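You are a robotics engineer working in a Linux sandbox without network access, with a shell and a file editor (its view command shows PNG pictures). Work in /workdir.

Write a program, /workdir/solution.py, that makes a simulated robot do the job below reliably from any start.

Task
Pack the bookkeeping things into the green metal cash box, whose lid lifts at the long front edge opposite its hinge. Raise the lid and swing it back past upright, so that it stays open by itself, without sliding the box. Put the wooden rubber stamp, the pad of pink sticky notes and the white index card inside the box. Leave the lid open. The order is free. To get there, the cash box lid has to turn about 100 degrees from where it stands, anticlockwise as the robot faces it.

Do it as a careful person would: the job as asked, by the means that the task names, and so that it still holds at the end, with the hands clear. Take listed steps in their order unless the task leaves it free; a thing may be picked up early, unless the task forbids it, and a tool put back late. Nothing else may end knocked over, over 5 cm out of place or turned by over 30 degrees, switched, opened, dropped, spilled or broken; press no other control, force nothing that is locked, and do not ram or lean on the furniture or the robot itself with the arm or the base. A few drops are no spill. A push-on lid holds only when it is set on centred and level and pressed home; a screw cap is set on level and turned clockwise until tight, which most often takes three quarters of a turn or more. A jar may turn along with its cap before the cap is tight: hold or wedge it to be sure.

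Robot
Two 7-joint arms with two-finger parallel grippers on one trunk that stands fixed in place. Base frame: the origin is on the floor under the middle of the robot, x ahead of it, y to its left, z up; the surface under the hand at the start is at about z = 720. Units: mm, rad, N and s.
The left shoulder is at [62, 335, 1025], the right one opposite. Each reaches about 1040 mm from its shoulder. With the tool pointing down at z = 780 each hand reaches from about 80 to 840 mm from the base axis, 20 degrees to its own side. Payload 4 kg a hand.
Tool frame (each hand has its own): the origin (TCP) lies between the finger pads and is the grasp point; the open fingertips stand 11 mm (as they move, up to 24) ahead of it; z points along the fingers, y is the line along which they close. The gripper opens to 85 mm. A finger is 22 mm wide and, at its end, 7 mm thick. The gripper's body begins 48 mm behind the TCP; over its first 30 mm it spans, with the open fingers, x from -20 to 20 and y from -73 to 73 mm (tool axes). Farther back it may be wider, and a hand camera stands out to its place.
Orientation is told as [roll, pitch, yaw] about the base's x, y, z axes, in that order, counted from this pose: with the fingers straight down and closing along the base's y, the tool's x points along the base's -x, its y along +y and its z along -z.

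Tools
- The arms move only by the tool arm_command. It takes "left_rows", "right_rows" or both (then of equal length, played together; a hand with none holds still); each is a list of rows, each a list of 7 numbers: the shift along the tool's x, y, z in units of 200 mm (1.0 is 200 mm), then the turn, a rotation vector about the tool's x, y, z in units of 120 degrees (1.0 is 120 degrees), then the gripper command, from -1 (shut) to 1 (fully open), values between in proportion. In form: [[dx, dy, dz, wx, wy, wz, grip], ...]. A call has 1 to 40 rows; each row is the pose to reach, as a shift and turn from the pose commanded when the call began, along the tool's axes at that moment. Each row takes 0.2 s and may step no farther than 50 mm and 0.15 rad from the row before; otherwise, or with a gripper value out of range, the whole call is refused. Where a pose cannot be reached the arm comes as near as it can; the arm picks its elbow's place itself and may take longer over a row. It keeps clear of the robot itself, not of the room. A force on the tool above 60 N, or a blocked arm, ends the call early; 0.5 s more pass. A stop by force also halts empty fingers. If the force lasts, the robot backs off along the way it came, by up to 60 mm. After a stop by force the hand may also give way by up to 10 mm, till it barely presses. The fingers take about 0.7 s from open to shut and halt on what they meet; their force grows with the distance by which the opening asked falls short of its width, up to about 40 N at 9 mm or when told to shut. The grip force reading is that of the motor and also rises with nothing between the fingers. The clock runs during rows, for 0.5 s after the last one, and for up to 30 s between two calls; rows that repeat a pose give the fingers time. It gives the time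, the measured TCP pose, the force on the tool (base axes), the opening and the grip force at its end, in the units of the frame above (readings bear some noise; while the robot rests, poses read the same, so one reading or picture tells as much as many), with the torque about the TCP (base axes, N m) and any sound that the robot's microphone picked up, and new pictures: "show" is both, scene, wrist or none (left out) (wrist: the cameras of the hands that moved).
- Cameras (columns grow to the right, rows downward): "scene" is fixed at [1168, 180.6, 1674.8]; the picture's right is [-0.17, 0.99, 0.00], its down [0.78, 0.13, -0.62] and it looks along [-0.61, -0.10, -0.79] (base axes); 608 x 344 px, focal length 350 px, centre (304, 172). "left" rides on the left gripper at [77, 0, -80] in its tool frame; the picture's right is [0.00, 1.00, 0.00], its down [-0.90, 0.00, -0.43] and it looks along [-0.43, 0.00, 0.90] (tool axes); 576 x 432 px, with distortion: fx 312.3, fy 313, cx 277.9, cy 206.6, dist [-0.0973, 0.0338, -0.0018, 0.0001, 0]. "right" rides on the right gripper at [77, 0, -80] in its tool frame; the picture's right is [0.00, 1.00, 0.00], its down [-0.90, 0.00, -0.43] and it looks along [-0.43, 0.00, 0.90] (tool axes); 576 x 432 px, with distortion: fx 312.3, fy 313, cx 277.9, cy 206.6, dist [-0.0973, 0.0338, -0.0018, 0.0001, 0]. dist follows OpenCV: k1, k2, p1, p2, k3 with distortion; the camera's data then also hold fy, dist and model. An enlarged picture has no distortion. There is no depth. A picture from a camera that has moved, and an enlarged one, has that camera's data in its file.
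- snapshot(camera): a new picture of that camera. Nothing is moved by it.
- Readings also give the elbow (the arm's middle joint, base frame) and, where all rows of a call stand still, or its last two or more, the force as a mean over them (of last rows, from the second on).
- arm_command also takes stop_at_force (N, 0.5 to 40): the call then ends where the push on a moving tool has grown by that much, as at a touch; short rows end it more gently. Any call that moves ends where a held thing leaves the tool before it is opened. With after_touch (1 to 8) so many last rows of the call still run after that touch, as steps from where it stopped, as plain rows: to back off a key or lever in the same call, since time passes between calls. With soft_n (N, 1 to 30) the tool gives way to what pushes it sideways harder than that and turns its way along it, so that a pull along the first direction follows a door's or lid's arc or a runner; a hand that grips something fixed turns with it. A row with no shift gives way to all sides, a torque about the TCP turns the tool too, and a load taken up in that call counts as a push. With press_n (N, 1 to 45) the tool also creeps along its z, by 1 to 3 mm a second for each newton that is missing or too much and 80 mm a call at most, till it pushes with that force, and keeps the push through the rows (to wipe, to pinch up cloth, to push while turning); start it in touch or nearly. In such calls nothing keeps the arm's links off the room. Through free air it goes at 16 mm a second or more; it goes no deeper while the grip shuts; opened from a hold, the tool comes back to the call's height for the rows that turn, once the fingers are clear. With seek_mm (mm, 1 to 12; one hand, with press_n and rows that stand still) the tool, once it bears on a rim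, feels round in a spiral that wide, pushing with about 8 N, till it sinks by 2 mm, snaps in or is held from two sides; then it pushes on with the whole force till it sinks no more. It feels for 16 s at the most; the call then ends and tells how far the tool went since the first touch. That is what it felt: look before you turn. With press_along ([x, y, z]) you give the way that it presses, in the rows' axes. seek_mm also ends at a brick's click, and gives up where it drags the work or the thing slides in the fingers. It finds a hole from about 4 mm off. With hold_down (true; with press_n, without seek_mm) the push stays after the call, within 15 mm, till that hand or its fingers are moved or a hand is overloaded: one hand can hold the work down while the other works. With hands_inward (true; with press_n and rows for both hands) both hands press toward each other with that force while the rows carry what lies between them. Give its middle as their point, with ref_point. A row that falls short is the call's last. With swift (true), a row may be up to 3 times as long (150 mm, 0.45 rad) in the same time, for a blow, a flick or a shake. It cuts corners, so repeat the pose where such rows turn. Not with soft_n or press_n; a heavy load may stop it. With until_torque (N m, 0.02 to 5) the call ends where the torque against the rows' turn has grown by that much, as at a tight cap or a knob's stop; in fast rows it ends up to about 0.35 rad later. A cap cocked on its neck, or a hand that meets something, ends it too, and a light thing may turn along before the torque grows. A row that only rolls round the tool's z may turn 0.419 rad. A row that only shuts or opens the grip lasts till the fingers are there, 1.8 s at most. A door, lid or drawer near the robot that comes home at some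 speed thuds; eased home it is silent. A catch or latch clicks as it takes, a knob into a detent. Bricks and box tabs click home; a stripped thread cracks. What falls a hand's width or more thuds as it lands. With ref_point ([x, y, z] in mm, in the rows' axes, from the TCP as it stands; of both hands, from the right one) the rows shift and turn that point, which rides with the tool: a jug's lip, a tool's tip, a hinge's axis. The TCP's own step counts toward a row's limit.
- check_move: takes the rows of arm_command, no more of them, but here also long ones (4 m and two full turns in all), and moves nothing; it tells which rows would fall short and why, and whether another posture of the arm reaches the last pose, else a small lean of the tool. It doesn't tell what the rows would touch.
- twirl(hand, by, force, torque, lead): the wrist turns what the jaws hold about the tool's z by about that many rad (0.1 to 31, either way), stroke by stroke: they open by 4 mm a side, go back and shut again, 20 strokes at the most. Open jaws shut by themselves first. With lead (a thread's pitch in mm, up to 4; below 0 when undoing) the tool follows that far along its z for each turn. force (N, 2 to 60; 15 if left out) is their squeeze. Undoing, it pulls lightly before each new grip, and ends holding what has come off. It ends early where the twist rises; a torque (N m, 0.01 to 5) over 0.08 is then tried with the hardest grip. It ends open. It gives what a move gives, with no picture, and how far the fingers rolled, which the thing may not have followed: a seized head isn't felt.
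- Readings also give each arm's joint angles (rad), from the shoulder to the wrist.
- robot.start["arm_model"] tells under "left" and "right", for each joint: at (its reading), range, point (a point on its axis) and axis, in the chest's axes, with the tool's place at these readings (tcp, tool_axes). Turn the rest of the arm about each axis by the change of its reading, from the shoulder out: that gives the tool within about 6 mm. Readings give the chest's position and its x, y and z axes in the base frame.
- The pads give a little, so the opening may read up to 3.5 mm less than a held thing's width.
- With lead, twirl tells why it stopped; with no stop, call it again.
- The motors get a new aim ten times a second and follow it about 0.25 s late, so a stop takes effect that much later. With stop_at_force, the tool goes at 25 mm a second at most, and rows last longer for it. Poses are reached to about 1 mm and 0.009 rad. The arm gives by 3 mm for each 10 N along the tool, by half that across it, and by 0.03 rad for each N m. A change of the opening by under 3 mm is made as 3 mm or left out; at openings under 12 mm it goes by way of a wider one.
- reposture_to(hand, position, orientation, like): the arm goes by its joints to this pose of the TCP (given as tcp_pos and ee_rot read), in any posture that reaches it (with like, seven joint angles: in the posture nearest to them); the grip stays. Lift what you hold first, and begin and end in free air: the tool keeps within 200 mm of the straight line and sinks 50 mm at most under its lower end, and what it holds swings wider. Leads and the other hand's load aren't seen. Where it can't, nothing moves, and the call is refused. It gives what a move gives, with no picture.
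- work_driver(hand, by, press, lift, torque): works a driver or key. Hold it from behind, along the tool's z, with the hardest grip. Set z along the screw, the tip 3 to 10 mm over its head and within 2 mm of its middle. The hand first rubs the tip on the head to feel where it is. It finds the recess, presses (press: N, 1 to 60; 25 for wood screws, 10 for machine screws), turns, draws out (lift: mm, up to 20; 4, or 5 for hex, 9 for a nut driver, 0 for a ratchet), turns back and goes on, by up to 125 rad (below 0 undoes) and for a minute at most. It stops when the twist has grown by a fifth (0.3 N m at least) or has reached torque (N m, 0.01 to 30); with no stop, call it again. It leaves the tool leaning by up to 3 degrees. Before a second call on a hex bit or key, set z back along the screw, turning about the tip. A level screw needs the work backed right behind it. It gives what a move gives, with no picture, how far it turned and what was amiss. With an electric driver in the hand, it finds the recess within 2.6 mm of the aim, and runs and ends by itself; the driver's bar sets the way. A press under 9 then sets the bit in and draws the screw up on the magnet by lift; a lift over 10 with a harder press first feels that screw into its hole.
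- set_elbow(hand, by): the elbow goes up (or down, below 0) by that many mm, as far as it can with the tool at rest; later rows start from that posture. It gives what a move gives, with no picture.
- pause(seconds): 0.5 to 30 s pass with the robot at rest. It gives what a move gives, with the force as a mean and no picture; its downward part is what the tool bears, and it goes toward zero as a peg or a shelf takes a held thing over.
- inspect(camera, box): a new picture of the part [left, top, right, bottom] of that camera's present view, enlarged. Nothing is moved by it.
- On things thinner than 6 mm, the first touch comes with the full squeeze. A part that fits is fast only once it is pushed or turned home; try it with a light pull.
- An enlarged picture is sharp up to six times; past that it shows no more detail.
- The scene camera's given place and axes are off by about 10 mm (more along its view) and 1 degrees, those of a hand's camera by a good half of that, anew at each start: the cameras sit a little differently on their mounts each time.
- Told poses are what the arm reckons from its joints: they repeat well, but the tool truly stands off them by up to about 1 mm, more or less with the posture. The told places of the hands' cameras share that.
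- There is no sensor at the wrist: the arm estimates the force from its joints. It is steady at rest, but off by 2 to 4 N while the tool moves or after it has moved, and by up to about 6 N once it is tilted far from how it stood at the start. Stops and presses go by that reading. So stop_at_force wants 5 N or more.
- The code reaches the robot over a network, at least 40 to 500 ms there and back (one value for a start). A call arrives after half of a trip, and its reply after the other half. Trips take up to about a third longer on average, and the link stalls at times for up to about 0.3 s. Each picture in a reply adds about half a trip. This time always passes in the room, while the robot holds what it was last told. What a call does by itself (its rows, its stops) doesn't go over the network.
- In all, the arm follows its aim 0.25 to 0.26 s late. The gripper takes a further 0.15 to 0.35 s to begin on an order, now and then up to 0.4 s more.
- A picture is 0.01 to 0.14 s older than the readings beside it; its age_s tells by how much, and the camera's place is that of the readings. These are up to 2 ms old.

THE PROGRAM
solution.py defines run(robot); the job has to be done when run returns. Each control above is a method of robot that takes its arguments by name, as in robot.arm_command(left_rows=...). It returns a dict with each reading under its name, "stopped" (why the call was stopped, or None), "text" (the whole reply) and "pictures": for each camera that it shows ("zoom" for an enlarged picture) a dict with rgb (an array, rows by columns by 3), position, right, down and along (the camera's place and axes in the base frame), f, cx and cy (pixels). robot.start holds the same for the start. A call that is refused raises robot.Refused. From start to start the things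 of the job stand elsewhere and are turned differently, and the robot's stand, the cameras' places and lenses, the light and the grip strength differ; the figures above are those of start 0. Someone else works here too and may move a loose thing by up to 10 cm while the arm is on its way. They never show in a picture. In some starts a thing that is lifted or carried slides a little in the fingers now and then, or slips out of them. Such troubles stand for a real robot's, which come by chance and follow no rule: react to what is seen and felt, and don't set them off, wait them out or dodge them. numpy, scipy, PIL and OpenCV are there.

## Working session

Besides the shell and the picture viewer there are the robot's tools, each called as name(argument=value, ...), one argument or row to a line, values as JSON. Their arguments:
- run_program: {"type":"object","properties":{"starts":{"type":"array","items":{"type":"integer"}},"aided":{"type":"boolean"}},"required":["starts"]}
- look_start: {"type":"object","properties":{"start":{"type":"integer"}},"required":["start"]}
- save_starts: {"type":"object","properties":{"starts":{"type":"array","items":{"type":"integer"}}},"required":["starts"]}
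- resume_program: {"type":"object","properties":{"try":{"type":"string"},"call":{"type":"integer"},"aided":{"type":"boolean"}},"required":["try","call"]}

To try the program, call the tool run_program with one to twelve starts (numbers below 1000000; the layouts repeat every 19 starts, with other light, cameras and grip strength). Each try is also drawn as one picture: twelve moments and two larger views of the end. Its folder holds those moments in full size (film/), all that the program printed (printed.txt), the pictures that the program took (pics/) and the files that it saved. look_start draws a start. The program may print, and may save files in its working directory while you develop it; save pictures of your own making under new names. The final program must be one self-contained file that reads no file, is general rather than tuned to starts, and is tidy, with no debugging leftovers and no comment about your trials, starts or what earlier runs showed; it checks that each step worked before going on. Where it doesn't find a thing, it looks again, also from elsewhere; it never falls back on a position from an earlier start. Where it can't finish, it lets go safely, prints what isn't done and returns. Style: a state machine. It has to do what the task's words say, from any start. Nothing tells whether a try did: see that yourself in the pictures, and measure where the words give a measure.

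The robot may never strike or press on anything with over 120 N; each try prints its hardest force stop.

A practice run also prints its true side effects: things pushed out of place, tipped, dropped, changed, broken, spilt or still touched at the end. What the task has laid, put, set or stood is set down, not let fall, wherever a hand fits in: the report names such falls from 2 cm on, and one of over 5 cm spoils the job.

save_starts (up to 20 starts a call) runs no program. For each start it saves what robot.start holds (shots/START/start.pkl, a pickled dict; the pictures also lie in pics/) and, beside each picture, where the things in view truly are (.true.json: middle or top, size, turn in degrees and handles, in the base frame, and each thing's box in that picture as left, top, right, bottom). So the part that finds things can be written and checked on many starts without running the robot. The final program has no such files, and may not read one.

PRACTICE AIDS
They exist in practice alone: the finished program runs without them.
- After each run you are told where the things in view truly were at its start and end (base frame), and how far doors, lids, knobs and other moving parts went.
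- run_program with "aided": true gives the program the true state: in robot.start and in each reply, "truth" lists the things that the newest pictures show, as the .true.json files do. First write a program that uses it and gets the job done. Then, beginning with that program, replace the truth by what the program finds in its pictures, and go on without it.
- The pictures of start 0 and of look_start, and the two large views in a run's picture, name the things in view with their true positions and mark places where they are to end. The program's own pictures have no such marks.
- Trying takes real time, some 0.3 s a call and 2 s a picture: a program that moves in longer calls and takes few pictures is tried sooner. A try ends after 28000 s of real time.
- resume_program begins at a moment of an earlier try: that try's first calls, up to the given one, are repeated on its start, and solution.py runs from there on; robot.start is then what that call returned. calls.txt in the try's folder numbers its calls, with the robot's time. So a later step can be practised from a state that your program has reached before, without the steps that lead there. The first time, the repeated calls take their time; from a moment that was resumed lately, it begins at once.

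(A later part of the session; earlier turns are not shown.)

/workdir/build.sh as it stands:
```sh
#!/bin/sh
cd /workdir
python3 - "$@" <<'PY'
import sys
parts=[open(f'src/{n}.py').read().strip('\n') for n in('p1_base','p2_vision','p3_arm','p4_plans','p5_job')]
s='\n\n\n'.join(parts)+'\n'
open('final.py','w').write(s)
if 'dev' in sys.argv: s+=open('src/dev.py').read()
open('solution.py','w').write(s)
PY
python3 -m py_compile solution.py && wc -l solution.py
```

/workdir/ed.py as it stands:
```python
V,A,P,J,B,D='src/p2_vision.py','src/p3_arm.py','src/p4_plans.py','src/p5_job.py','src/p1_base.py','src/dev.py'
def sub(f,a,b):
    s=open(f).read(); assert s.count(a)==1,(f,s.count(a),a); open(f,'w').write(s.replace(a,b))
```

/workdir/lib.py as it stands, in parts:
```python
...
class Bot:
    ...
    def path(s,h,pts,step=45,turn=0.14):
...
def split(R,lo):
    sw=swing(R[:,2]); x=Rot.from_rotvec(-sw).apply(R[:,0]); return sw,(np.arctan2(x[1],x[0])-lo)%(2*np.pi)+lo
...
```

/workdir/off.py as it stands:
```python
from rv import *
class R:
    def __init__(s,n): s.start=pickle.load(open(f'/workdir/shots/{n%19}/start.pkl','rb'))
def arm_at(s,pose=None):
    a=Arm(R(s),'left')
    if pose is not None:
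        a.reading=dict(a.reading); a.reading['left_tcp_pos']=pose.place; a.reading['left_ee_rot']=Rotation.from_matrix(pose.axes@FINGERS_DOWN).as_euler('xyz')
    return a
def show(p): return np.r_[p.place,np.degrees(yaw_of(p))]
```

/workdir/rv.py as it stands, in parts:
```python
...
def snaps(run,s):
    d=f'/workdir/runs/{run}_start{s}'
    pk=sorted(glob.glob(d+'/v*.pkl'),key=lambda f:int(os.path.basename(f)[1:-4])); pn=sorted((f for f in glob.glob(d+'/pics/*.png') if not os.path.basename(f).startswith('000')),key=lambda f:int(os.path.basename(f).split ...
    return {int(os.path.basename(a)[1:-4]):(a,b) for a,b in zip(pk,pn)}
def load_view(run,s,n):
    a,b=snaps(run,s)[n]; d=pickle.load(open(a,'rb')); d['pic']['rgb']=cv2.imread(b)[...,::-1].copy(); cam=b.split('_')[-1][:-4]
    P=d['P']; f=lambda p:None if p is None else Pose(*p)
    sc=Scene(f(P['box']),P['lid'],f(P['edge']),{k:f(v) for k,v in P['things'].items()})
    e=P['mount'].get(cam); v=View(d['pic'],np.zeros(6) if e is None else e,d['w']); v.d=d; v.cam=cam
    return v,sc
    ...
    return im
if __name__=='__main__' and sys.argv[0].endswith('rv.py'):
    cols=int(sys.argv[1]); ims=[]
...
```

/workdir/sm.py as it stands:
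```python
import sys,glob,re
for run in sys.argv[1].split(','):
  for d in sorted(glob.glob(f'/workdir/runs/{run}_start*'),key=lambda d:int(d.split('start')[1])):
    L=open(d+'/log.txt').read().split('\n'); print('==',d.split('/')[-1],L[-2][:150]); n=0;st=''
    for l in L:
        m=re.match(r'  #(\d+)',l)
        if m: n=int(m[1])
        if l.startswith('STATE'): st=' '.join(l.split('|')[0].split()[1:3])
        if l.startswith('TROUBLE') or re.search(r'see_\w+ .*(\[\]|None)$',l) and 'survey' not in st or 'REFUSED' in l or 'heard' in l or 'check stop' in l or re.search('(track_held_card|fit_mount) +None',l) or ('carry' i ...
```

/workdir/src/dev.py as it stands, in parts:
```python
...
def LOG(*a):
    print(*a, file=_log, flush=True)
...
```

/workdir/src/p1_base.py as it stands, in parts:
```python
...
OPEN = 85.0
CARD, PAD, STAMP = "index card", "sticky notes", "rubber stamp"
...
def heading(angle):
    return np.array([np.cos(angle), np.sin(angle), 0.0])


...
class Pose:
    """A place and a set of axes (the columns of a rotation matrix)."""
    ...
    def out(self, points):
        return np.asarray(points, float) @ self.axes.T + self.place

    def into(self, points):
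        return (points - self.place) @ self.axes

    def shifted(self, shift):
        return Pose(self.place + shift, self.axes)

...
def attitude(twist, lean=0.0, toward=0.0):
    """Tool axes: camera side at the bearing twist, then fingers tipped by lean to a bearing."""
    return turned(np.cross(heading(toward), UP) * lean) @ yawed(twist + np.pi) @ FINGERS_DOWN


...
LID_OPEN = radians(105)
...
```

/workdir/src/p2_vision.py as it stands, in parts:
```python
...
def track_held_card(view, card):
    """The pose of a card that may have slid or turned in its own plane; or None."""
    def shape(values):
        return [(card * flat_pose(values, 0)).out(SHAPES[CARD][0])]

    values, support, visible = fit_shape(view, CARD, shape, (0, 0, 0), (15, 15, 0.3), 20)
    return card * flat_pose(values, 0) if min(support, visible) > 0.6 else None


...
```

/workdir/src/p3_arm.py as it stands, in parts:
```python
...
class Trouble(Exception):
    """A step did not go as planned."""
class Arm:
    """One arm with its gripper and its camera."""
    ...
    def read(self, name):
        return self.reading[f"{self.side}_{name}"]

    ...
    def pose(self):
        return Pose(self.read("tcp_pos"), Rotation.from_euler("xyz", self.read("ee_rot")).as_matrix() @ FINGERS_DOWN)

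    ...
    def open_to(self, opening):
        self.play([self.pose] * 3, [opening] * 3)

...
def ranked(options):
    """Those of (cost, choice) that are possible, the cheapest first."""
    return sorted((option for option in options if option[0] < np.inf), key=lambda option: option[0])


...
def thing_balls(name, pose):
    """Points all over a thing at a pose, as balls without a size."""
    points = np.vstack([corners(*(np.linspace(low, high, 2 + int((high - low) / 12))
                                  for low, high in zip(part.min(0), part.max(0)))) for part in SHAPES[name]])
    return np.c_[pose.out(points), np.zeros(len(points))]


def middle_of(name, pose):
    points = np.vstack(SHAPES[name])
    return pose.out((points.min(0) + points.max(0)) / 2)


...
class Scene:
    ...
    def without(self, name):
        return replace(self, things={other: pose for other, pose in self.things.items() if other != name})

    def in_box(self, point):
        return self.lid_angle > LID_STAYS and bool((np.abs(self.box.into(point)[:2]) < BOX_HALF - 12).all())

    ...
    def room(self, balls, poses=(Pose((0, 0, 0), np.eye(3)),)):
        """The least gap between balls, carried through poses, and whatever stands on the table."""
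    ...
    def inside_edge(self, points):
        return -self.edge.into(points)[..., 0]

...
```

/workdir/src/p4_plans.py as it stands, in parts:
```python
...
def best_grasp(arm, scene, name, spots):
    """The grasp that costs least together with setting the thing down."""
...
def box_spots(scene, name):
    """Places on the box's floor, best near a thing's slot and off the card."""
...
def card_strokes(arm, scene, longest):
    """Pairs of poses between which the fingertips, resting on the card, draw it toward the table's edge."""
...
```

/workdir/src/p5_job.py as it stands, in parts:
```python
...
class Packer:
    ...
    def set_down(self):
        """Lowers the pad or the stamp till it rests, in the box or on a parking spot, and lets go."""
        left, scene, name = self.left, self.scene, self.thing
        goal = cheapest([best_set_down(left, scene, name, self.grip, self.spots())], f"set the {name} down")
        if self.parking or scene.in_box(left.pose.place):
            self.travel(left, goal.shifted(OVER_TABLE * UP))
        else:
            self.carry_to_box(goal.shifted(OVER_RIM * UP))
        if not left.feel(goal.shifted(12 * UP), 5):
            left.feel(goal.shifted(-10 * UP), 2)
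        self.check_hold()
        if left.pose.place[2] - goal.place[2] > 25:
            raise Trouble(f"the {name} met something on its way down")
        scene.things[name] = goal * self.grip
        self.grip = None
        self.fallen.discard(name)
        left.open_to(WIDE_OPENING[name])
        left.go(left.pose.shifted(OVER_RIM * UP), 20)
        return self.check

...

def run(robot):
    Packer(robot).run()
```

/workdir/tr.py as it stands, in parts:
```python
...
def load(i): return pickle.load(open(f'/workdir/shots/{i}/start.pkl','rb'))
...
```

View /workdir/view/a.png

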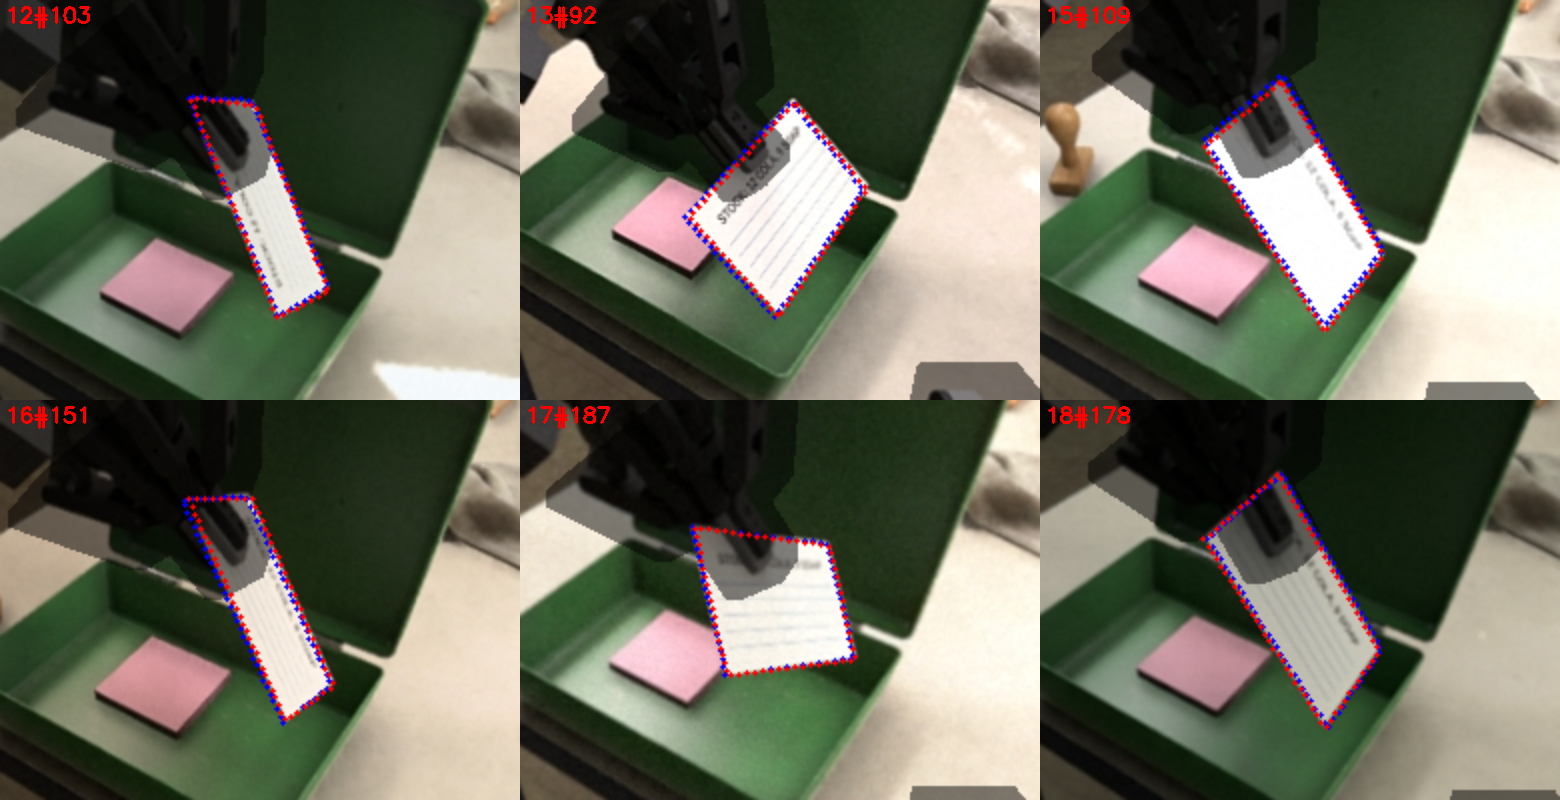

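```bash
cd /workdir && python3 - <<'EOF'
from ed import *
sub(V,"if min(support, visible) > 0.6 else None","if support > 0.6 and visible > 0.5 else None")
EOF
for d in runs/01[0-9]_* runs/020_*; do [ -f $d/log.txt ] && awk -v d=$d '/^STATE/{st=$2" "$3} /held thing/ && /#/{print d, st, $1, $4, $7,$8,$9,$10,$11}' $d/log.txt; done | cut -c1-120; grep -h "held thing" runs/020_start22/log.txt | head -2
```

```text
runs/010_start0 recover sticky #49 n=3 [483.1, 151.4, 852.2] F [-0.9,
runs/010_start0 grasp sticky #93 n=4 [498.1, 166.2, 810.8] F [-0.6,
runs/012_start0 set_down sticky #33 n=19 [375.9, 46.9, 815.6] F [0.0,
runs/012_start0 grasp sticky #49 n=4 [406.7, 75.3, 811.7] F [-0.4,
runs/013_start7 set_down rubber #113 n=24 [449.1, 130.4, 866.8] F [0.8,
runs/013_start8 set_down sticky #38 n=23 [428.4, 84.9, 816.4] F [0.5,
runs/013_start8 set_down sticky #56 n=26 [491.3, -179.5, 815.6] F [0.0,
runs/017_start5 set_down sticky #141 n=24 [370.9, -37.2, 857.6] F [0.2,
runs/017_start5 grasp sticky #160 n=3 [378.7, -28.3, 753.3] F [0.4,
runs/017_start5 recover sticky #162 n=5 [379.3, -28.8, 790.9] F [-1.3,
runs/017_start8 lay_card index #98 n=21 [456.7, 71.6, 807.1] F [0.3,
runs/018_start7 set_down sticky #45 n=29 [391.4, -7.6, 912.5] F [0.9,
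runs/018_start7 set_down sticky #66 n=5 [337.8, -67.7, 752.9] F [-0.7,
runs/020_start22 set_down sticky #46 n=10 [378.8, -21.3, 753.8] F [0.6,
runs/020_start23 set_down sticky #45 n=28 [495.7, 89.1, 912.7] F [1.4,
runs/020_start23 set_down sticky #66 n=27 [460.1, 51.3, 912.7] F [1.7,
runs/020_start23 grasp sticky #85 n=3 [463.8, 55.3, 753.8] F [0.2,
runs/020_start24 set_down sticky #42 n=5 [649.6, 82.1, 754.5] F [-2.7,
runs/020_start24 set_down sticky #83 n=23 [539.2, 104.4, 751.8] F [-0.2,
runs/020_start24 recover sticky #85 n=5 [538.7, 104.0, 783.9] F [-0.2,
runs/020_start24 set_down sticky #106 n=21 [457.5, 92.2, 754.1] F [-2.3,
runs/020_start25 set_down sticky #50 n=32 [591.8, 183.5, 855.2] F [-1.5,
runs/020_start25 set_down sticky #69 n=24 [491.3, 70.9, 754.2] F [-1.9,
runs/020_start25 set_down sticky #91 n=16 [428.3, -3.5, 753.9] F [-1.4,
runs/020_start26 set_down sticky #65 n=29 [475.6, 52.3, 912.1] F [0.9,
runs/020_start29 set_down sticky #77 n=26 [637.0, 168.9, 865.8] F [-0.9,
  #46 arm_ l n=10 t 69.9 [378.8, -21.3, 753.8] F [0.6, -0.8, -0.8] w 0.0 21.0 q [0.86, 0.78, 0.04, 1.76, -0.05, 0.6, 1.4] stopped in row 9 (left hand): the held thing left the tool; the commanded pose is now the measured one 
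TROUBLE set_down the left arm stopped: stopped in row 9 (left hand): the held thing left the tool; the commanded pose is now the measured one
```

```bash
cd /workdir && cat > t21.py <<'EOF'
import glob,re,sys,numpy as np
for d in sorted(glob.glob('runs/01[789]_*')+glob.glob('runs/02*_*'),key=lambda d:int(d.split('start')[1])):
    L=open(d+'/log.txt').read().split('\n'); st='';tcp=None;t0=None;out=[]
    for l in L:
        if l.startswith('STATE'): st=l.split()[1:3]
        m=re.match(r'  #(\d+) arm_ l.* t ([\d.]+) (\[.*?\]) F .* w ([\d.]+) ([\d.]+)',l)
        if m:
            tcp=np.array(eval(m[3])); t=float(m[2]); w=float(m[4]); g=float(m[5])
            if st[0] in('grasp','pinch_card') and g>10 and w>1 and t0 is None: t0=t; out.append(f'| {st[1][:3]} g{g:.0f}')
            if 'held thing' in l and t0: out.append(f'SLIP@{t-t0:.1f}'); t0=None
            elif t0 and g<5: out.append(f'ok@{t-t0:.0f}'); t0=None
        if 'snap right' in l and t0 and st[0]=='set_down':
            m=re.search(r"\('%s[^(]*?(\[.*?\]), (-?\d+), (\d+)"%st[1][:3],l)
            if m: out.append(f'd{np.round(np.array(eval(m[1]))-tcp).astype(int).tolist()} tilt{m[3]}')
    print(d[5:],*out)
EOF
python3 t21.py
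```

```text
017_start2 | rub g27 ok@10 | sti g27 ok@23 | ind g21 ok@20 | rub g27 ok@16
017_start4 | sti g22 ok@21 | ind g16 ok@21 | rub g22 ok@17
017_start5 | sti g20 ok@13 | sti g21 SLIP@7.6 | sti g21 SLIP@1.4 | sti g21 ok@16 | ind g15 ok@28 | rub g21 ok@19
017_start6 | sti g32 ok@23 | ind g26 ok@29 | rub g32 ok@22
018_start7 | sti g30 SLIP@6.8 | sti g30 SLIP@2.9 | sti g30 ok@14 | ind g24 ok@21 | rub g30 ok@16
017_start7 | sti g30 ok@21 | ind g24 ok@21 | ind g24 ok@11 | ind g24 ok@12 | ind g24 ok@12 | ind g24 ok@11 | ind g24 ok@11 | rub g30 ok@18
017_start8 | sti g34 ok@24 | ind g28 SLIP@6.6 | ind g28 ok@22 | rub g34 ok@17
018_start9 | sti g32 ok@16 | ind g26 ok@26 | rub g32 ok@22
018_start11 | rub g29 ok@11 | sti g29 ok@16 | ind g23 ok@23 | rub g28 ok@20
018_start12 | sti g27 ok@17 | ind g21 ok@27 | rub g27 ok@62 | rub g27 ok@15 | rub g27 ok@15 | rub g27 ok@16 | rub g27 ok@15 | rub g27 ok@15
019_start12 | sti g27 ok@16 | ind g21 ok@23 | rub g27 ok@19
018_start13 | sti g42 ok@14 | ind g36 ok@20 | rub g42 ok@20
019_start13 | sti g42 ok@14 | ind g35 ok@20 | rub g41 ok@14
018_start14 | sti g37 ok@9 | sti g38 ok@20 | ind g31 ok@24 | rub g38 ok@15
019_start15 | sti g20 ok@20 | ind g14 ok@24 | rub g20 ok@16
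019_start16 | rub g41 ok@12 | sti g41 ok@17 | ind g35 ok@23 | rub g41 ok@17
019_start17 | rub g31 ok@9 | sti g31 ok@8 | sti g31 ok@23 | ind g25 ok@21 | rub g30 ok@16
019_start18 | rub g37 ok@9 | sti g36 ok@9 | sti g37 ok@24 | ind g31 ok@22 | rub g37 ok@17
020_start19 | sti g37 ok@20 | ind g31 ok@24 | rub g36 ok@19
020_start20 | sti g20 ok@17 | ind g14 ok@24 | rub g20 ok@18
020_start21 | rub g21 ok@10 | sti g21 ok@24 | ind g15 ok@22 | rub g21 ok@21
020_start22 | sti g25 SLIP@4.5 | sti g25 ok@14 | ind g20 ok@20 | rub g26 ok@16
020_start23 | sti g34 SLIP@6.6 | sti g34 SLIP@8.2 | sti g33 SLIP@1.3 | sti g34 ok@13 | ind g28 ok@25 | rub g34 ok@16
020_start24 | sti g28 SLIP@3.6 | sti g28 SLIP@6.8 | sti g28 SLIP@8.1 | sti g28 ok@23 | ind g22 ok@23 | rub g28 ok@17
020_start25 | sti g31 SLIP@4.9 | sti g31 SLIP@4.9 | sti g31 SLIP@4.2 | sti g30 ok@20 | ind g25 ok@19 | rub g30 ok@17
020_start26 | sti g22 SLIP@7.7 | sti g23 ok@20 | ind g18 ok@24 | rub g23 ok@18
020_start27 | sti g44 ok@22 | ind g38 ok@22 | rub g44 ok@18
020_start28 | sti g25 ok@14 | ind g19 ok@23 | rub g25 ok@17
020_start29 | rub g30 ok@9 | sti g30 SLIP@4.0 | sti g30 ok@20 | ind g24 ok@20 | rub g30 ok@16
020_start30 | rub g27 ok@10 | sti g27 ok@16 | ind g22 ok@22 | rub g27 ok@18 | rub g27 ok@14 | rub g27 ok@19
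```

```bash
cd /workdir && python3 - <<'EOF'
from ed import *
sub(D,'def run(robot):\n    global _log, _P\n','''FAULTS = {PAD: [30, 60, 80, 100, 115, 130], STAMP: [75, 100, 120, 135]}
_follow = Arm.follow
_fault = {}
def _f(self, poses, openings=None):
    name = _P.thing
    if self.side == 'left' and _P.grip is not None and name in _fault and not _P.parking:
        ys = [_P.scene.box.into(middle_of(name, p * _P.grip)) for p in poses]
        hit = [k for k, y in enumerate(ys) if abs(y[0]) < 84 and y[1] < _fault[name] + 12 and y[2] > 55]
        if hit:
            k = hit[0]; p = poses[k].shifted(_P.scene.box.axes[:, 1] * max(0, _fault.pop(name) - ys[k][1]))
            _follow(self, poses[:k] + [p]); LOG('FAULT', name, _P.scene.box.into(middle_of(name, p * _P.grip)))
            self.open_to(OPEN); self.open_to(0)
            raise Trouble('fault')
    return _follow(self, poses, openings)
Arm.follow = _f
def run(robot):
    global _log, _P
    _rs = np.random.RandomState(int(robot.start['pictures']['scene']['rgb'].sum()) % 2 ** 31)
    for k, v in FAULTS.items(): _fault[k] = _rs.choice(v)
''')
sub('sm.py',"l.startswith('TROUBLE')","l.startswith(('TROUBLE','FAULT'))")
EOF
./build.sh dev
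```

```text
1669 solution.py
```

run_program(
  starts=[31,32,33,34,35,36],
  aided=true,
)

```text
start 31: the program ran to its end; ended at 321 s after 221 calls; force stops 0; side effects: notes was dropped, not set down; sticky notes was let fall 7 cm into its place; picture: runs/021_start31/film.png
truly, at the start (base frame, mm): cash box lid middle [483.0, -224.0, 796.0], turned to -0.0 degrees (shut 0.0, open 105.0); rubber stamp middle [575.0, -5.0, 759.0], turned 18.0 degrees; sticky notes middle [453.0, 34.0, 725.0], turned 91.0 degrees; index card middle [718.0, 226.0, 721.0], turned 97.0 degrees
truly, at the end (base frame, mm): cash box lid middle [576.0, -131.0, 854.0], turned to 105.0 degrees (shut 0.0, open 105.0); rubber stamp middle [507.0, -244.0, 747.0], turned 46.0 degrees; cash box top [484.0, -223.0, 724.0], turned -45.0 degrees; sticky notes middle [454.0, -167.0, 729.0], turned 45.0 degrees; index card middle [507.0, -246.0, 730.0], turned 124.0 degrees; cash box middle [484.0, -223.0, 746.0], turned -45.0 degrees
truly, parts that move: cash box lid turns from 0 (shut) to 105 (open) degrees: -0 at the start, -0 to 105 on the way, 105 at the end
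grasp: the fingers did not close on the sticky notes
set_down: fault
grasp: there is no room to take the sticky notes and set it down
grasp: there is no room to take the sticky notes and set it down
grasp: there is no room to take the sticky notes and set it down
grasp: there is no room to take the sticky notes and set it down
set_down: fault
The lid is open and all three things are in the box.

start 32: the program ran to its end; ended at 333 s after 228 calls; force stops 0; side effects: sticky notes was let fall 4 cm into its place; picture: runs/021_start32/film.png
truly, at the start (base frame, mm): cash box lid middle [518.0, -189.0, 796.0], turned to -0.0 degrees (shut 0.0, open 105.0); rubber stamp middle [597.0, 167.0, 759.0], turned 125.0 degrees; sticky notes middle [535.0, 82.0, 725.0], turned -60.0 degrees; index card middle [725.0, 401.0, 721.0], turned 47.0 degrees; cash box middle [520.0, -187.0, 746.0], turned -45.0 degrees
truly, at the end (base frame, mm): cash box lid middle [612.0, -95.0, 854.0], turned to 105.0 degrees (shut 0.0, open 105.0); rubber stamp middle [496.0, -197.0, 740.0], turned 135.0 degrees; cash box top [520.0, -187.0, 724.0], turned -45.0 degrees; sticky notes middle [463.0, -113.0, 753.0], turned -45.0 degrees; index card middle [576.0, -242.0, 725.0], turned 45.0 degrees; cash box middle [520.0, -187.0, 746.0], turned -45.0 degrees
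truly, parts that move: cash box lid turns from 0 (shut) to 105 (open) degrees: -0 at the start, -0 to 105 on the way, 105 at the end
set_down: fault
grasp: the sticky notes is not where it was
grasp: the sticky notes is not where it was
grasp: the sticky notes is not where it was
grasp: the sticky notes is not where it was
grasp: the sticky notes is not where it was
set_down: fault
The lid is open and all three things are in the box.

start 33: the program ran to its end; ended at 385 s after 265 calls; force stops 0; side effects: sticky notes was let fall 4 cm into its place; picture: runs/021_start33/film.png
truly, at the start (base frame, mm): cash box lid middle [483.0, -224.0, 796.0], turned to -0.0 degrees (shut 0.0, open 105.0); rubber stamp middle [557.0, 201.0, 759.0], turned -130.0 degrees; sticky notes middle [578.0, -4.0, 725.0], turned -18.0 degrees; index card middle [726.0, 355.0, 721.0], turned -172.0 degrees
truly, at the end (base frame, mm): cash box lid middle [576.0, -131.0, 854.0], turned to 105.0 degrees (shut 0.0, open 105.0); rubber stamp middle [445.0, -233.0, 742.0], turned 133.0 degrees; cash box top [484.0, -223.0, 724.0], turned -45.0 degrees; sticky notes middle [438.0, -161.0, 729.0], turned -135.0 degrees; index card middle [521.0, -266.0, 725.0], turned -145.0 degrees; cash box middle [484.0, -223.0, 746.0], turned -45.0 degrees
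truly, parts that move: cash box lid turns from 0 (shut) to 105 (open) degrees: -0 at the start, -0 to 105 on the way, 105 at the end
set_down: fault
grasp: the sticky notes is not where it was
grasp: the sticky notes is not where it was
grasp: the sticky notes is not where it was
grasp: the sticky notes is not where it was
grasp: the sticky notes is not where it was
set_down: fault
grasp: the rubber stamp is not where it was
The lid is open and all three things are in the box.

start 34: the program ran to its end; ended at 665 s after 491 calls; force stops 0; side effects: stamp was dropped, not set down; notes was dropped, not set down; rubber stamp was let fall 6 cm into its place; sticky notes was let fall 7 cm into its place; picture: runs/021_start34/film.png
truly, at the start (base frame, mm): cash box lid middle [553.0, -154.0, 796.0], turned to -0.0 degrees (shut 0.0, open 105.0); rubber stamp middle [457.0, 37.0, 759.0], turned -104.0 degrees; sticky notes middle [565.0, 220.0, 725.0], turned -93.0 degrees; index card middle [776.0, 235.0, 721.0], turned -17.0 degrees; cash box middle [555.0, -152.0, 746.0], turned -45.0 degrees
truly, at the end (base frame, mm): cash box lid middle [647.0, -60.0, 854.0], turned to 105.0 degrees (shut 0.0, open 105.0); rubber stamp middle [470.0, -83.0, 770.0], turned -131.0 degrees; cash box top [555.0, -152.0, 724.0], turned -45.0 degrees; sticky notes middle [495.0, -130.0, 729.0], turned -52.0 degrees; index card middle [585.0, -180.0, 730.0], turned -47.0 degrees; cash box middle [555.0, -152.0, 746.0], turned -45.0 degrees
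truly, parts that move: cash box lid turns from 0 (shut) to 105 (open) degrees: -0 at the start, -0 to 105 on the way, 105 at the end
set_down: fault
grasp: the sticky notes is not where it was
grasp: the sticky notes is not where it was
grasp: the sticky notes is not where it was
grasp: the sticky notes is not where it was
grasp: the sticky notes is not where it was
set_down: fault
check: the rubber stamp is not where it was left
locate: the rubber stamp was not found
locate: the rubber stamp was not found
locate: the rubber stamp was not found
locate: the rubber stamp was not found
locate: the rubber stamp was not found
Not done: the rubber stamp was not seen in the box

start 35: the program ran to its end; ended at 377 s after 250 calls; force stops 0; side effects: none; picture: runs/021_start35/film.png
truly, at the start (base frame, mm): cash box lid middle [483.0, -224.0, 796.0], turned to -0.0 degrees (shut 0.0, open 105.0); rubber stamp middle [535.0, -47.0, 759.0], turned -173.0 degrees; sticky notes middle [577.0, 71.0, 725.0], turned 58.0 degrees; index card middle [728.0, 315.0, 721.0], turned -82.0 degrees; cash box middle [484.0, -223.0, 746.0], turned -45.0 degrees
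truly, at the end (base frame, mm): cash box lid middle [576.0, -131.0, 854.0], turned to 105.0 degrees (shut 0.0, open 105.0); rubber stamp middle [533.0, -270.0, 745.0], turned 47.0 degrees; cash box top [484.0, -223.0, 724.0], turned -45.0 degrees; sticky notes middle [484.0, -192.0, 729.0], turned -134.0 degrees; index card middle [506.0, -247.0, 733.0], turned -56.0 degrees; cash box middle [484.0, -223.0, 746.0], turned -45.0 degrees
truly, parts that move: cash box lid turns from 0 (shut) to 105 (open) degrees: -0 at the start, -0 to 105 on the way, 105 at the end
set_down: the left arm stopped: stopped in row 25 (left hand): the held thing left the tool; the commanded pose is now the measured one
set_down: fault
set_down: fault
The lid is open and all three things are in the box.

start 36: the program ran to its end; ended at 413 s after 228 calls; force stops 0; side effects: stamp was dropped, not set down; rubber stamp was let fall 6 cm into its place; picture: runs/021_start36/film.png
truly, at the start (base frame, mm): cash box lid middle [589.0, -189.0, 796.0], turned to -0.0 degrees (shut 0.0, open 105.0); rubber stamp middle [687.0, 30.0, 759.0], turned -134.0 degrees; sticky notes middle [527.0, 44.0, 725.0], turned -130.0 degrees; index card middle [750.0, 277.0, 721.0], turned 9.0 degrees
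truly, at the end (base frame, mm): cash box lid middle [682.0, -96.0, 854.0], turned to 105.0 degrees (shut 0.0, open 105.0); rubber stamp middle [517.0, -174.0, 763.0], turned -46.0 degrees; cash box top [590.0, -187.0, 724.0], turned -45.0 degrees; sticky notes middle [626.0, 70.0, 725.0], turned -136.0 degrees; index card middle [629.0, -231.0, 725.0], turned 36.0 degrees; cash box middle [590.0, -187.0, 746.0], turned -45.0 degrees
truly, parts that move: cash box lid turns from 0 (shut) to 105 (open) degrees: -0 at the start, -0 to 105 on the way, 105 at the end
grasp: the sticky notes is not where it was
grasp: there is no room to take the sticky notes and set it down
grasp: there is no room to take the sticky notes and set it down
grasp: there is no room to take the sticky notes and set it down
grasp: there is no room to take the sticky notes and set it down
grasp: there is no room to take the sticky notes and set it down
set_down: fault
Not done: the sticky notes was not seen in the box
```

```bash
cd /workdir && for s in 31 32 33 34 35 36; do echo == $s; grep -A14 FAULT runs/021_start$s/log.txt | grep -E "FAULT|snap right" | cut -c1-330 | sed 's/(.cash box[^)]*),//g; s/(.index card[^)]*)//'; done; python3 lg.py 021 31 175 230 s
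```

```text
== 31
FAULT sticky notes [17.3 60.  76. ]
  #74 snap right [ ('rubber sta', [575.0, -5.0, 759.0], 18.0, 0), ('sticky not', [454.0, -167.0, 729.0], 45.0, 0), , ('cash box', [484.0, -223.0, 746.0], -45.0, 0)]
FAULT rubber stamp [-26.9 135.  111.6]
  #185 snap right [ ('rubber sta', [337.0, -77.0, 736.0], 56.0, 89), ('sticky not', [454.0, -167.0, 729.0], 45.0, 0), , ('cash box', [484.0, -223.0, 746.0], -45.0, 0)]
== 32
FAULT sticky notes [ 11.3 101.5  76. ]
  #56 snap right [ ('rubber sta', [597.0, 167.0, 759.0], 125.0, 0), ('sticky not', [463.0, -112.0, 753.0], -45.0, 43), , ('cash box', [520.0, -187.0, 746.0], -45.0, 0)]
FAULT rubber stamp [-10.  100.  111.6]
  #198 snap right [ ('rubber sta', [520.0, -190.0, 740.0], 45.0, 89), ('sticky not', [463.0, -113.0, 753.0], -45.0, 43), , ('cash box', [520.0, -187.0, 746.0], -45.0, 0)]
== 33
FAULT sticky notes [ 11.4 101.6  76. ]
  #93 snap right [ ('rubber sta', [557.0, 201.0, 759.0], -130.0, 0), ('sticky not', [428.0, -151.0, 753.0], -135.0, 41), , ('cash box', [484.0, -223.0, 746.0], -45.0, 0)]
FAULT rubber stamp [ -7.8 103.3 111.6]
  #225 snap right [ ('rubber sta', [467.0, -217.0, 744.0], -134.0, 102), ('sticky not', [438.0, -161.0, 729.0], -135.0, 0), , ('cash box', [484.0, -223.0, 746.0], -45.0, 0)]
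== 34
FAULT sticky notes [-20. 116.  76.]
  #64 snap right [ ('rubber sta', [457.0, 37.0, 759.0], -104.0, 0), ('sticky not', [460.0, -85.0, 850.0], 132.0, 89), , ('cash box', [555.0, -152.0, 746.0], -45.0, 0)]
FAULT rubber stamp [-12.1 100.  111.6]
  #199 snap right [ ('rubber sta', [470.0, -83.0, 770.0], -131.0, 20), ('sticky not', [495.0, -130.0, 729.0], -52.0, 180), , ('cash box', [555.0, -152.0, 746.0], -45.0, 0)]
== 35
FAULT sticky notes [  8.7 130.   76. ]
  #113 snap right [ ('rubber sta', [609.0, 189.0, 759.0], -180.0, 0), ('sticky not', [349.0, -80.0, 725.0], -44.0, 180), , ('cash box', [484.0, -223.0, 746.0], -45.0, 0)]
FAULT rubber stamp [-19.6 136.4 111.6]
  #212 snap right [ ('rubber sta', [273.0, -119.0, 736.0], 28.0, 89), ('sticky not', [484.0, -193.0, 729.0], -134.0, 180), , ('cash box', [484.0, -223.0, 746.0], -45.0, 0)]
== 36
FAULT rubber stamp [-15.4 100.  111.6]
  #186 snap right [ ('rubber sta', [508.0, -128.0, 763.0], -135.0, 0), ('sticky not', [626.0, 70.0, 725.0], -136.0, 0), , ('cash box', [590.0, -187.0, 746.0], -45.0, 0)]
STATE set_down stamp 
 carry stamp len 345 z 57.0 57.0 53.0 inside 65.0 twist [68 5.] cpu 0.1
 #179 snap right  T:stamp [318,-60,770],-45,0
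 track_box (0.97,[486.7,-219,720,45.3],105.0)
 carry stamp len 216 z 52.0 112.0 112.0 inside 64.0 twist [5 5.] cpu 0.0
FAULT stamp [-26.9 135 111.6]
TROUBLE set_down fault
STATE recover stamp 
 #185 snap right  T:stamp [337,-77,736],56,89
 track_box (0.97,[486.7,-218.7,720,45.3],105.0)
STATE check stamp 
 #188 snap left 
 see_solid stamp [(0.76,[371,-99.9,734.5,-124.1],0.0)]
STATE locate stamp 
 #191 snap left 
 see_solid stamp [(0.91,[370.8,-100.4,734.5,-124.5],0.0)]
STATE grasp stamp 
 #194 snap left 
 see_solid stamp [(0.9,[370.4,-99.5,734.5,-124.4],0.0)]
 #197 snap left 
 see_solid stamp [(0.83,[370,-99.5,734.5,-124.7],0.0)]
 #200 arm_ l n=8 stop_at [322.4,-66.7,747.8] F [2,1.9,1.4] w 60.3 0.1
STATE set_down stamp 
 carry stamp len 25 z 31.0 31.0 31.0 inside 87.0 twist [-35 -45.] cpu 0.0
 #205 snap right  T:stamp [356,-93,751],46,90
 track_box (0.97,[486.5,-218.4,720,44.9],105.0)
 carry stamp len 269 z 31.0 86.0 86.0 inside 112.0 twist [-45 -45.] cpu 0.0
 #208 arm_ l n=11 stop_at [494.1,-230.2,764.1] F [3.7,-0.2,0.8] w 31.2 32.8
 #209 arm_ l n=12 stop_at [494.7,-231.2,759.2] F [2.1,0.3,2.6] w 31.2 32.8 stopped in row 7 (left hand): the force on the tool changed by as much as was asked; the commanded pose now lies on the rows line,as far along as the tool got
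STATE check stamp 
 #214 snap left  T:stamp [507,-244,747],46,84 T:card [507,-246,730],124,6
 see_solid stamp [(0.63,[537,-273.4,738.5,-134.2],0.0)]
STATE review stamp 
 #217 snap left 
 see_colour_in_box pad [454.1 -165.6 720 45.3]
 see_colour_in_box card [499.9 -237.7 720 45.3]
 see_colour_in_box stamp [514.3 -252.1 720 45.3]
 #221 snap right 
 track_box (0.97,[487,-218.6,720,45 ],105.0)
STATE finish stamp 
STATE report stamp 
END cpu 28.112054405 {box: 1,survey: 1,lid: 1,pad: 10,recover: 7,card: 1,stamp: 2,review: 1}
```

```bash
cd /workdir && python3 lg.py 021 36 186 222; python3 lg.py 021 32 198 222; python3 lg.py 021 33 225 260 | grep -v snap
```

```text
 #186 snap right  T:stamp [508,-128,763],-135,0
 track_box (0.95,[591.1,-183,720,45.6],105.0)
STATE check stamp 
 #188 arm_ l n=7 [471.5,-87.9,878.5] F [-2,-2.5,2.1] w 85.3 0.0
 #189 snap left 
 see_solid stamp [(0.73,[508.9,-128.3,724,47.9],1.0)]
STATE locate stamp 
 #190 snap left 
 see_solid stamp [(0.73,[509,-128.3,724,48.1],1.0)]
STATE grasp stamp 
 #192 arm_ l n=4 [509,-128.6,883] F [-0.9,-0.5,-1] w 85.3 0.0
 #193 snap left 
 see_solid stamp [(0.72,[509.1,-128.1,724,45.9],1.0)]
 #194 arm_ l n=3 [509.1,-128.3,882.2] F [-0.8,-0.5,-0.5] w 60.5 0.0
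 #195 arm_ l n=1 [508.8,-127.7,847.3] F [-0.5,0.4,0.9] w 60.5 0.0
 #196 arm_ l n=14 stop_at [509.3,-128.9,791.1] F [0.7,0.1,1.7] w 60.5 0.0
 #197 arm_ l n=3 [509.7,-129,792] F [0.8,0.1,2] w 31.3 23.6
 #198 arm_ l n=3 [509.2,-128.4,807.5] F [0.8,0.5,-1.7] w 31.3 23.3
STATE set_down stamp 
 carry stamp len 45 z 60.0 61.0 61.0 inside 196.0 twist [-45 44.] cpu 0.0
 #200 arm_ l n=13 [519.7,-173,807.7] F [0.8,-0.3,-0.2] w 31.3 23.9
 #201 arm_ l n=1 stop_at [519.7,-172.7,804.4] F [1.4,-0.1,0.1] w 31.3 23.2
 #202 arm_ l n=12 stop_at [519.9,-173.6,792.1] F [0.3,-1.4,1.1] w 31.3 23.8 stopped in row 11 (left hand): the force on the tool changed by as much as was asked; the commanded pose now lies on the rows line,as far along as the tool got
 #203 arm_ l n=3 [518.9,-173.1,792] F [0,-1.8,0.1] w 60.5 0.0
 #204 arm_ l n=4 [519.1,-172.5,858.9] F [0.4,-1,-0.7] w 60.5 0.1
STATE check stamp 
 #206 arm_ l n=17 [483.8,-133.6,878.9] F [-0.4,-1.2,1.3] w 85.3 0.0
 #207 snap left  T:stamp [517,-174,763],-46,0
 see_solid stamp [(0.74,[518.3,-174.5,724,131.2],1.0)]
STATE review stamp 
 #209 arm_ l n=3 [515.4,-111.5,957.2] F [0.8,-2.3,0.3] w 85.3 0.0
 #210 snap left 
 see_colour_in_box card [628.7 -224.8 720 45 ]
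 see_colour_in_box stamp [516.4 -177 720 45 ]
 #212 arm_ l n=13 [503.1,264.2,1004.5] F [1,-2.8,2] w 85.3 0.0
 #213 snap right 
 track_box (0.93,[590.6,-183.5,720,45.2],105.0)
STATE review stamp 
 #215 arm_ l n=13 [513.9,-113.2,956.5] F [-1.1,0.3,1.1] w 85.3 0.0
 #216 arm_ l n=1 [515.4,-113,957.6] F [-2,0,0.7] w 85.3 0.0
 #217 snap left 
 see_colour_in_box card [628.9 -224.6 720 45 ]
 see_colour_in_box stamp [516.3 -177 720 45 ]
 #219 arm_ l n=13 [503.6,265.3,1005.3] F [1.3,-0.3,1] w 85.3 0.1
 #220 snap right 
 track_box (0.94,[590.7,-183.1,720,45.3],105.0)
STATE review stamp 
 #222 arm_ l n=13 [513.7,-113.6,955.3] F [-0.5,-0.4,2.9] w 85.3 0.1
 #198 snap right  T:stamp [520,-190,740],45,89 T:card [577,-242,727],45,2
 track_box (0.95,[516.7,-185.7,720,45.2],105.0)
STATE check stamp 
 #200 arm_ l n=9 [409.3,-82.9,879.1] F [1,-1.1,-0.1] w 85.3 0.0
 #201 snap left 
 see_solid stamp [(0.77,[551.5,-221.6,738.5,-135.7],0.0)]
 #203 arm_ l n=5 [516.8,-182.1,878.3] F [0.2,-0.2,-1.3] w 85.3 0.1
 #204 snap left 
 see_solid stamp [(0.69,[553,-220.2,738.5,-134 ],0.0)]
STATE locate stamp 
 #205 snap left 
 see_solid stamp [(0.69,[552.9,-220.1,738.5,-134 ],0.0)]
STATE grasp stamp 
 #207 arm_ l n=4 [512.5,-181.2,841] F [-0.1,-0.8,0.8] w 85.3 0.0
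 #208 snap left 
 see_solid stamp [(0.65,[551.4,-221.1,738.5,-135.1],0.0)]
 #209 arm_ l n=3 [512.2,-181,840.2] F [-0.1,-0.7,0.7] w 60.5 0.1
 #210 arm_ l n=1 [511.7,-181.2,805] F [-0.1,-0.3,-0.3] w 60.5 0.1
 #211 arm_ l n=14 stop_at [512.2,-182.4,750.3] F [-1.2,-0.3,-0.2] w 60.5 0.0
 #212 arm_ l n=3 [512.2,-182.4,750.7] F [-1.3,-0.2,0] w 31.3 20.0
 #213 arm_ l n=3 [512.3,-182.2,767.1] F [-0.8,-0.5,-1.4] w 31.3 20.9
STATE set_down stamp 
 carry stamp len 25 z 36.0 36.0 35.0 inside 286.0 twist [-45 45.] cpu 0.0
 #215 arm_ l n=14 [487,-205.6,765.9] F [0.5,-0.5,-1.6] w 31.3 20.4
 #216 arm_ l n=1 stop_at [487.9,-206,762.1] F [0.7,-0.7,-0.7] w 31.3 21.0
 #217 arm_ l n=11 stop_at [487.6,-206.2,750.6] F [-0.7,0.9,0.8] w 31.3 21.1 stopped in row 10 (left hand): the force on the tool changed by as much as was asked; the commanded pose now lies on the rows line,as far along as the tool got
 #218 arm_ l n=3 [488.2,-205.3,750.6] F [-0.5,0.5,0.2] w 60.9 0.1
 #219 arm_ l n=4 [487.9,-204.4,817.3] F [-0.9,-0.7,-0.1] w 60.9 0.1
STATE check stamp 
 #221 arm_ l n=17 [491.7,-128.4,878.8] F [-0.6,0.1,0.3] w 85.3 0.0
 #222 snap left  T:stamp [496,-197,740],135,89 T:card [576,-242,725],45,0
 see_solid stamp [(0.66,[525.8,-167.9,738.5,-42 ],0.0)]
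STATE review stamp 
 track_box (0.96,[486,-217.9,720,45.6],105.0)
STATE check stamp 
 #227 arm_ l n=9 [374.4,-110.8,879.8] F [-1.1,-1,1] w 85.2 0.1
 see_solid stamp [(0.69,[437.7,-189,738.5,46.8],0.0)]
STATE locate stamp 
 #230 arm_ l n=2 [407.3,-145.7,878.1] F [-1.8,-0.5,-0.6] w 85.2 0.0
 see_solid stamp [(0.66,[436.7,-187.6,738.5,46.3],0.0)]
STATE grasp stamp 
 #233 arm_ l n=4 [477.2,-226.3,839.6] F [-1.5,0.2,-0.6] w 85.2 0.1
 see_solid stamp []
TROUBLE grasp the stamp is not where it was
STATE recover stamp 
 #235 paus l n=0 [477,-226.6,839.9] F [-1.4,0.7,-0.2] w 85.2 0.0
 #236 arm_ l n=3 [477,-226.6,839.9] F [-1.4,0.7,-0.2] w 60.4 0.1
 #237 arm_ l n=5 [476.7,-225.6,930] F [-0.7,0.9,-0.2] w 60.4 0.0
 track_box (0.94,[486.7,-217.2,720,45.8],105.0)
STATE locate stamp 
 #240 arm_ l n=7 [405.8,-145.1,878.3] F [-0.8,-0.6,-0.2] w 85.2 0.1
 see_solid stamp [(0.67,[436.6,-188,738.5,46.5],0.0)]
STATE grasp stamp 
 #243 arm_ l n=4 [477,-226.7,840.5] F [-1.2,1,0.1] w 85.2 0.0
 see_solid stamp [(0.62,[434.4,-183.5,738.5,44.5],0.0)]
 #245 arm_ l n=3 [477,-226.9,840.6] F [-0.7,0.6,-0.4] w 60.4 0.0
 #246 arm_ l n=1 [473.4,-222.9,804.1] F [-1,0.6,-0.8] w 60.4 0.0
 #247 arm_ l n=14 stop_at [474.1,-223.7,750.3] F [-0.6,0.6,-1] w 60.4 0.0
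 #248 arm_ l n=3 [473.8,-223.6,751.1] F [-0.7,0.4,-0.6] w 30.8 37.0
 #249 arm_ l n=3 [474.2,-223.4,767.3] F [-1.9,0.4,-1.3] w 30.8 36.9
STATE set_down stamp 
 carry stamp len 23 z 36.0 36.0 35.0 inside 271.0 twist [-45 -135.] cpu 0.0
 #251 arm_ l n=14 [436.7,-239.6,766.2] F [-0.3,1.1,-0.3] w 30.8 37.6
 #252 arm_ l n=1 stop_at [437.5,-238.3,761.4] F [-0.7,-0.5,-0.4] w 30.8 36.5
 #253 arm_ l n=11 stop_at [437.1,-239.4,751] F [-1.8,0.7,0.6] w 30.8 37.1 stopped in row 10 (left hand): the force on the tool changed by as much as was asked; the commanded pose now lies on the rows line,as far along as the tool got
 #254 arm_ l n=3 [436.7,-238.6,751.2] F [-1.2,0.6,0.2] w 60.0 0.0
 #255 arm_ l n=4 [437.3,-239.3,818.2] F [-0.5,1.4,0] w 60.0 0.1
STATE check stamp 
 #257 arm_ l n=16 [444.8,-156.8,878.4] F [-0.8,-0.5,0.9] w 84.8 0.0
 see_solid stamp []
 see_colour_in_box stamp [451.8 -227.9 720 45.1]
STATE review stamp 
 #260 arm_ l n=3 [419,-136.9,957.3] F [-2.5,-0.6,0.1] w 84.8 0.1
```

```bash
cd /workdir && cat > t22.py <<'EOF'
from off import *
from multiprocessing import Pool
def scene_of(s):
    for run in ('020','019','018','017'):
        for ss in (s,s+19):
            if os.path.isdir(f'runs/{run}_start{ss}'):
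                S=snaps(run,ss); sc=None; card=None
                for n in S:
                    d=pickle.load(open(S[n][0],'rb'))['P']
                    if sc is None and d['lid']>1 and d['edge'] is not None: sc=load_view(run,ss,n)[1]
                    if card is None and CARD in d['things']: card=Pose(*d['things'][CARD])
                if sc is not None and card is not None:
                    sc.things[CARD]=card; sc.lid_angle=LID_OPEN; return sc
def cost(arm,sc,name):
    try:
        if name==CARD: return ranked(card_strokes(arm,sc,110))[0][0]
        g=best_grasp(arm,sc,name,list(box_spots(sc,name)))
        return 0 if g is not None else np.inf
    except (Trouble,IndexError): return np.inf
def f(s):
    sc0=scene_of(s); rs=np.random.RandomState(s); out=[]
    arm=arm_at(s); arm=arm_at(s,Pose(arm.shoulder+(440,-70,-20),attitude(radians(-90))))
    for name in (PAD,STAMP,CARD):
        for k in range(14):
            sc=replace(sc0,things=dict(sc0.things))
            if name!=PAD: sc.things.pop(PAD)
            if name==STAMP: sc.things.pop(CARD)
            p=sc.things[name].shifted(heading(rs.rand()*7)*rs.uniform(60,100)); sc.things[name]=p
            if sc.without(name).room(thing_balls(name,p))<8 or sc.inside_edge(p.place)<50: continue
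            c=cost(arm,sc,name); c2=cost(arm,sc.without(STAMP),name) if name!=STAMP and c==np.inf else c
            out.append((s,name,c<np.inf,c2<np.inf,sc.box.into(p.place)[:2].round().tolist()))
    return out
if __name__=='__main__':
    o=sum(Pool(2).map(f,range(19)),[])
    for name in (PAD,STAMP,CARD):
        r=[x for x in o if x[1]==name]; print(name,len(r),'ok',sum(x[2] for x in r),'without stamp',sum(x[3] for x in r)); print('  ',[(x[0],x[4]) for x in r if not x[3]])
EOF
time python3 t22.py
```

```text
sticky notes 154 ok 147 without stamp 147
   [(5, [155.0, 147.0]), (5, [154.0, 68.0]), (5, [160.0, 87.0]), (11, [134.0, 173.0]), (11, [138.0, 156.0]), (12, [149.0, 138.0]), (12, [149.0, 143.0])]
rubber stamp 228 ok 228 without stamp 228
   []
index card 198 ok 198 without stamp 198
   []
real	0m48.351s
user	1m31.200s
sys	0m0.200s
```

```bash
cd /workdir && python3 - <<'EOF'
from ed import *
sub(J,'if self.parking or scene.in_box(left.pose.place):','if self.parking:')
sub(D,'FAULTS = {PAD: [30, 60, 80, 100, 115, 130], STAMP: [75, 100, 120, 135]}','FAULTS = {PAD: [31], STAMP: [80]}')
EOF
./build.sh dev
```

```text
1669 solution.py
```

run_program(
  starts=[37,38],
  aided=true,
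)

```text
start 37: the program ran to its end; ended at 447 s after 295 calls; force stops 0; side effects: stamp was dropped, not set down; notes was dropped, not set down; rubber stamp was let fall 8 cm into its place; sticky notes was let fall 6 cm into its place; picture: runs/022_start37/film.png
truly, at the start (base frame, mm): cash box lid middle [518.0, -189.0, 796.0], turned to -0.0 degrees (shut 0.0, open 105.0); rubber stamp middle [607.0, 30.0, 759.0], turned -99.0 degrees; sticky notes middle [448.0, 37.0, 725.0], turned -44.0 degrees; index card middle [745.0, 218.0, 721.0], turned -28.0 degrees
truly, at the end (base frame, mm): cash box lid middle [612.0, -95.0, 854.0], turned to 105.0 degrees (shut 0.0, open 105.0); rubber stamp middle [477.0, -201.0, 746.0], turned 135.0 degrees; cash box top [520.0, -187.0, 724.0], turned -45.0 degrees; sticky notes middle [520.0, -157.0, 729.0], turned 135.0 degrees; index card middle [554.0, -210.0, 732.0], turned -52.0 degrees; cash box middle [520.0, -187.0, 746.0], turned -45.0 degrees
truly, parts that move: cash box lid turns from 0 (shut) to 105 (open) degrees: -0 at the start, -0 to 105 on the way, 105 at the end
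set_down: fault
lay_card: the left arm stopped: stopped in row 9 (left hand): the held thing left the tool; the commanded pose is now the measured one
set_down: fault
grasp: there is no room to take the rubber stamp and set it down
grasp: there is no room to take the rubber stamp and set it down
grasp: there is no room to take the rubber stamp and set it down
grasp: there is no room to take the rubber stamp and set it down
grasp: there is no room to take the rubber stamp and set it down
The lid is open and all three things are in the box.

start 38: the program ran to its end; ended at 326 s after 197 calls; force stops 0; side effects: stamp was dropped, not set down; notes was dropped, not set down; rubber stamp was let fall 8 cm into its place; sticky notes was let fall 6 cm into its place; picture: runs/022_start38/film.png
truly, at the start (base frame, mm): cash box lid middle [518.0, -189.0, 796.0], turned to -0.0 degrees (shut 0.0, open 105.0); rubber stamp middle [726.0, 149.0, 759.0], turned -40.0 degrees; sticky notes middle [483.0, 151.0, 725.0], turned -131.0 degrees; index card middle [846.0, 315.0, 721.0], turned 91.0 degrees
truly, at the end (base frame, mm): cash box lid middle [612.0, -95.0, 854.0], turned to 105.0 degrees (shut 0.0, open 105.0); rubber stamp middle [471.0, -210.0, 746.0], turned 131.0 degrees; cash box top [520.0, -187.0, 724.0], turned -45.0 degrees; sticky notes middle [519.0, -159.0, 729.0], turned 135.0 degrees; index card middle [552.0, -203.0, 733.0], turned 105.0 degrees; cash box middle [520.0, -187.0, 746.0], turned -45.0 degrees
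truly, parts that move: cash box lid turns from 0 (shut) to 105 (open) degrees: -0 at the start, -0 to 105 on the way, 105 at the end
set_down: fault
set_down: fault
grasp: there is no room to take the rubber stamp and set it down
grasp: there is no room to take the rubber stamp and set it down
grasp: there is no room to take the rubber stamp and set it down
grasp: there is no room to take the rubber stamp and set it down
grasp: there is no room to take the rubber stamp and set it down
The lid is open and all three things are in the box.
```

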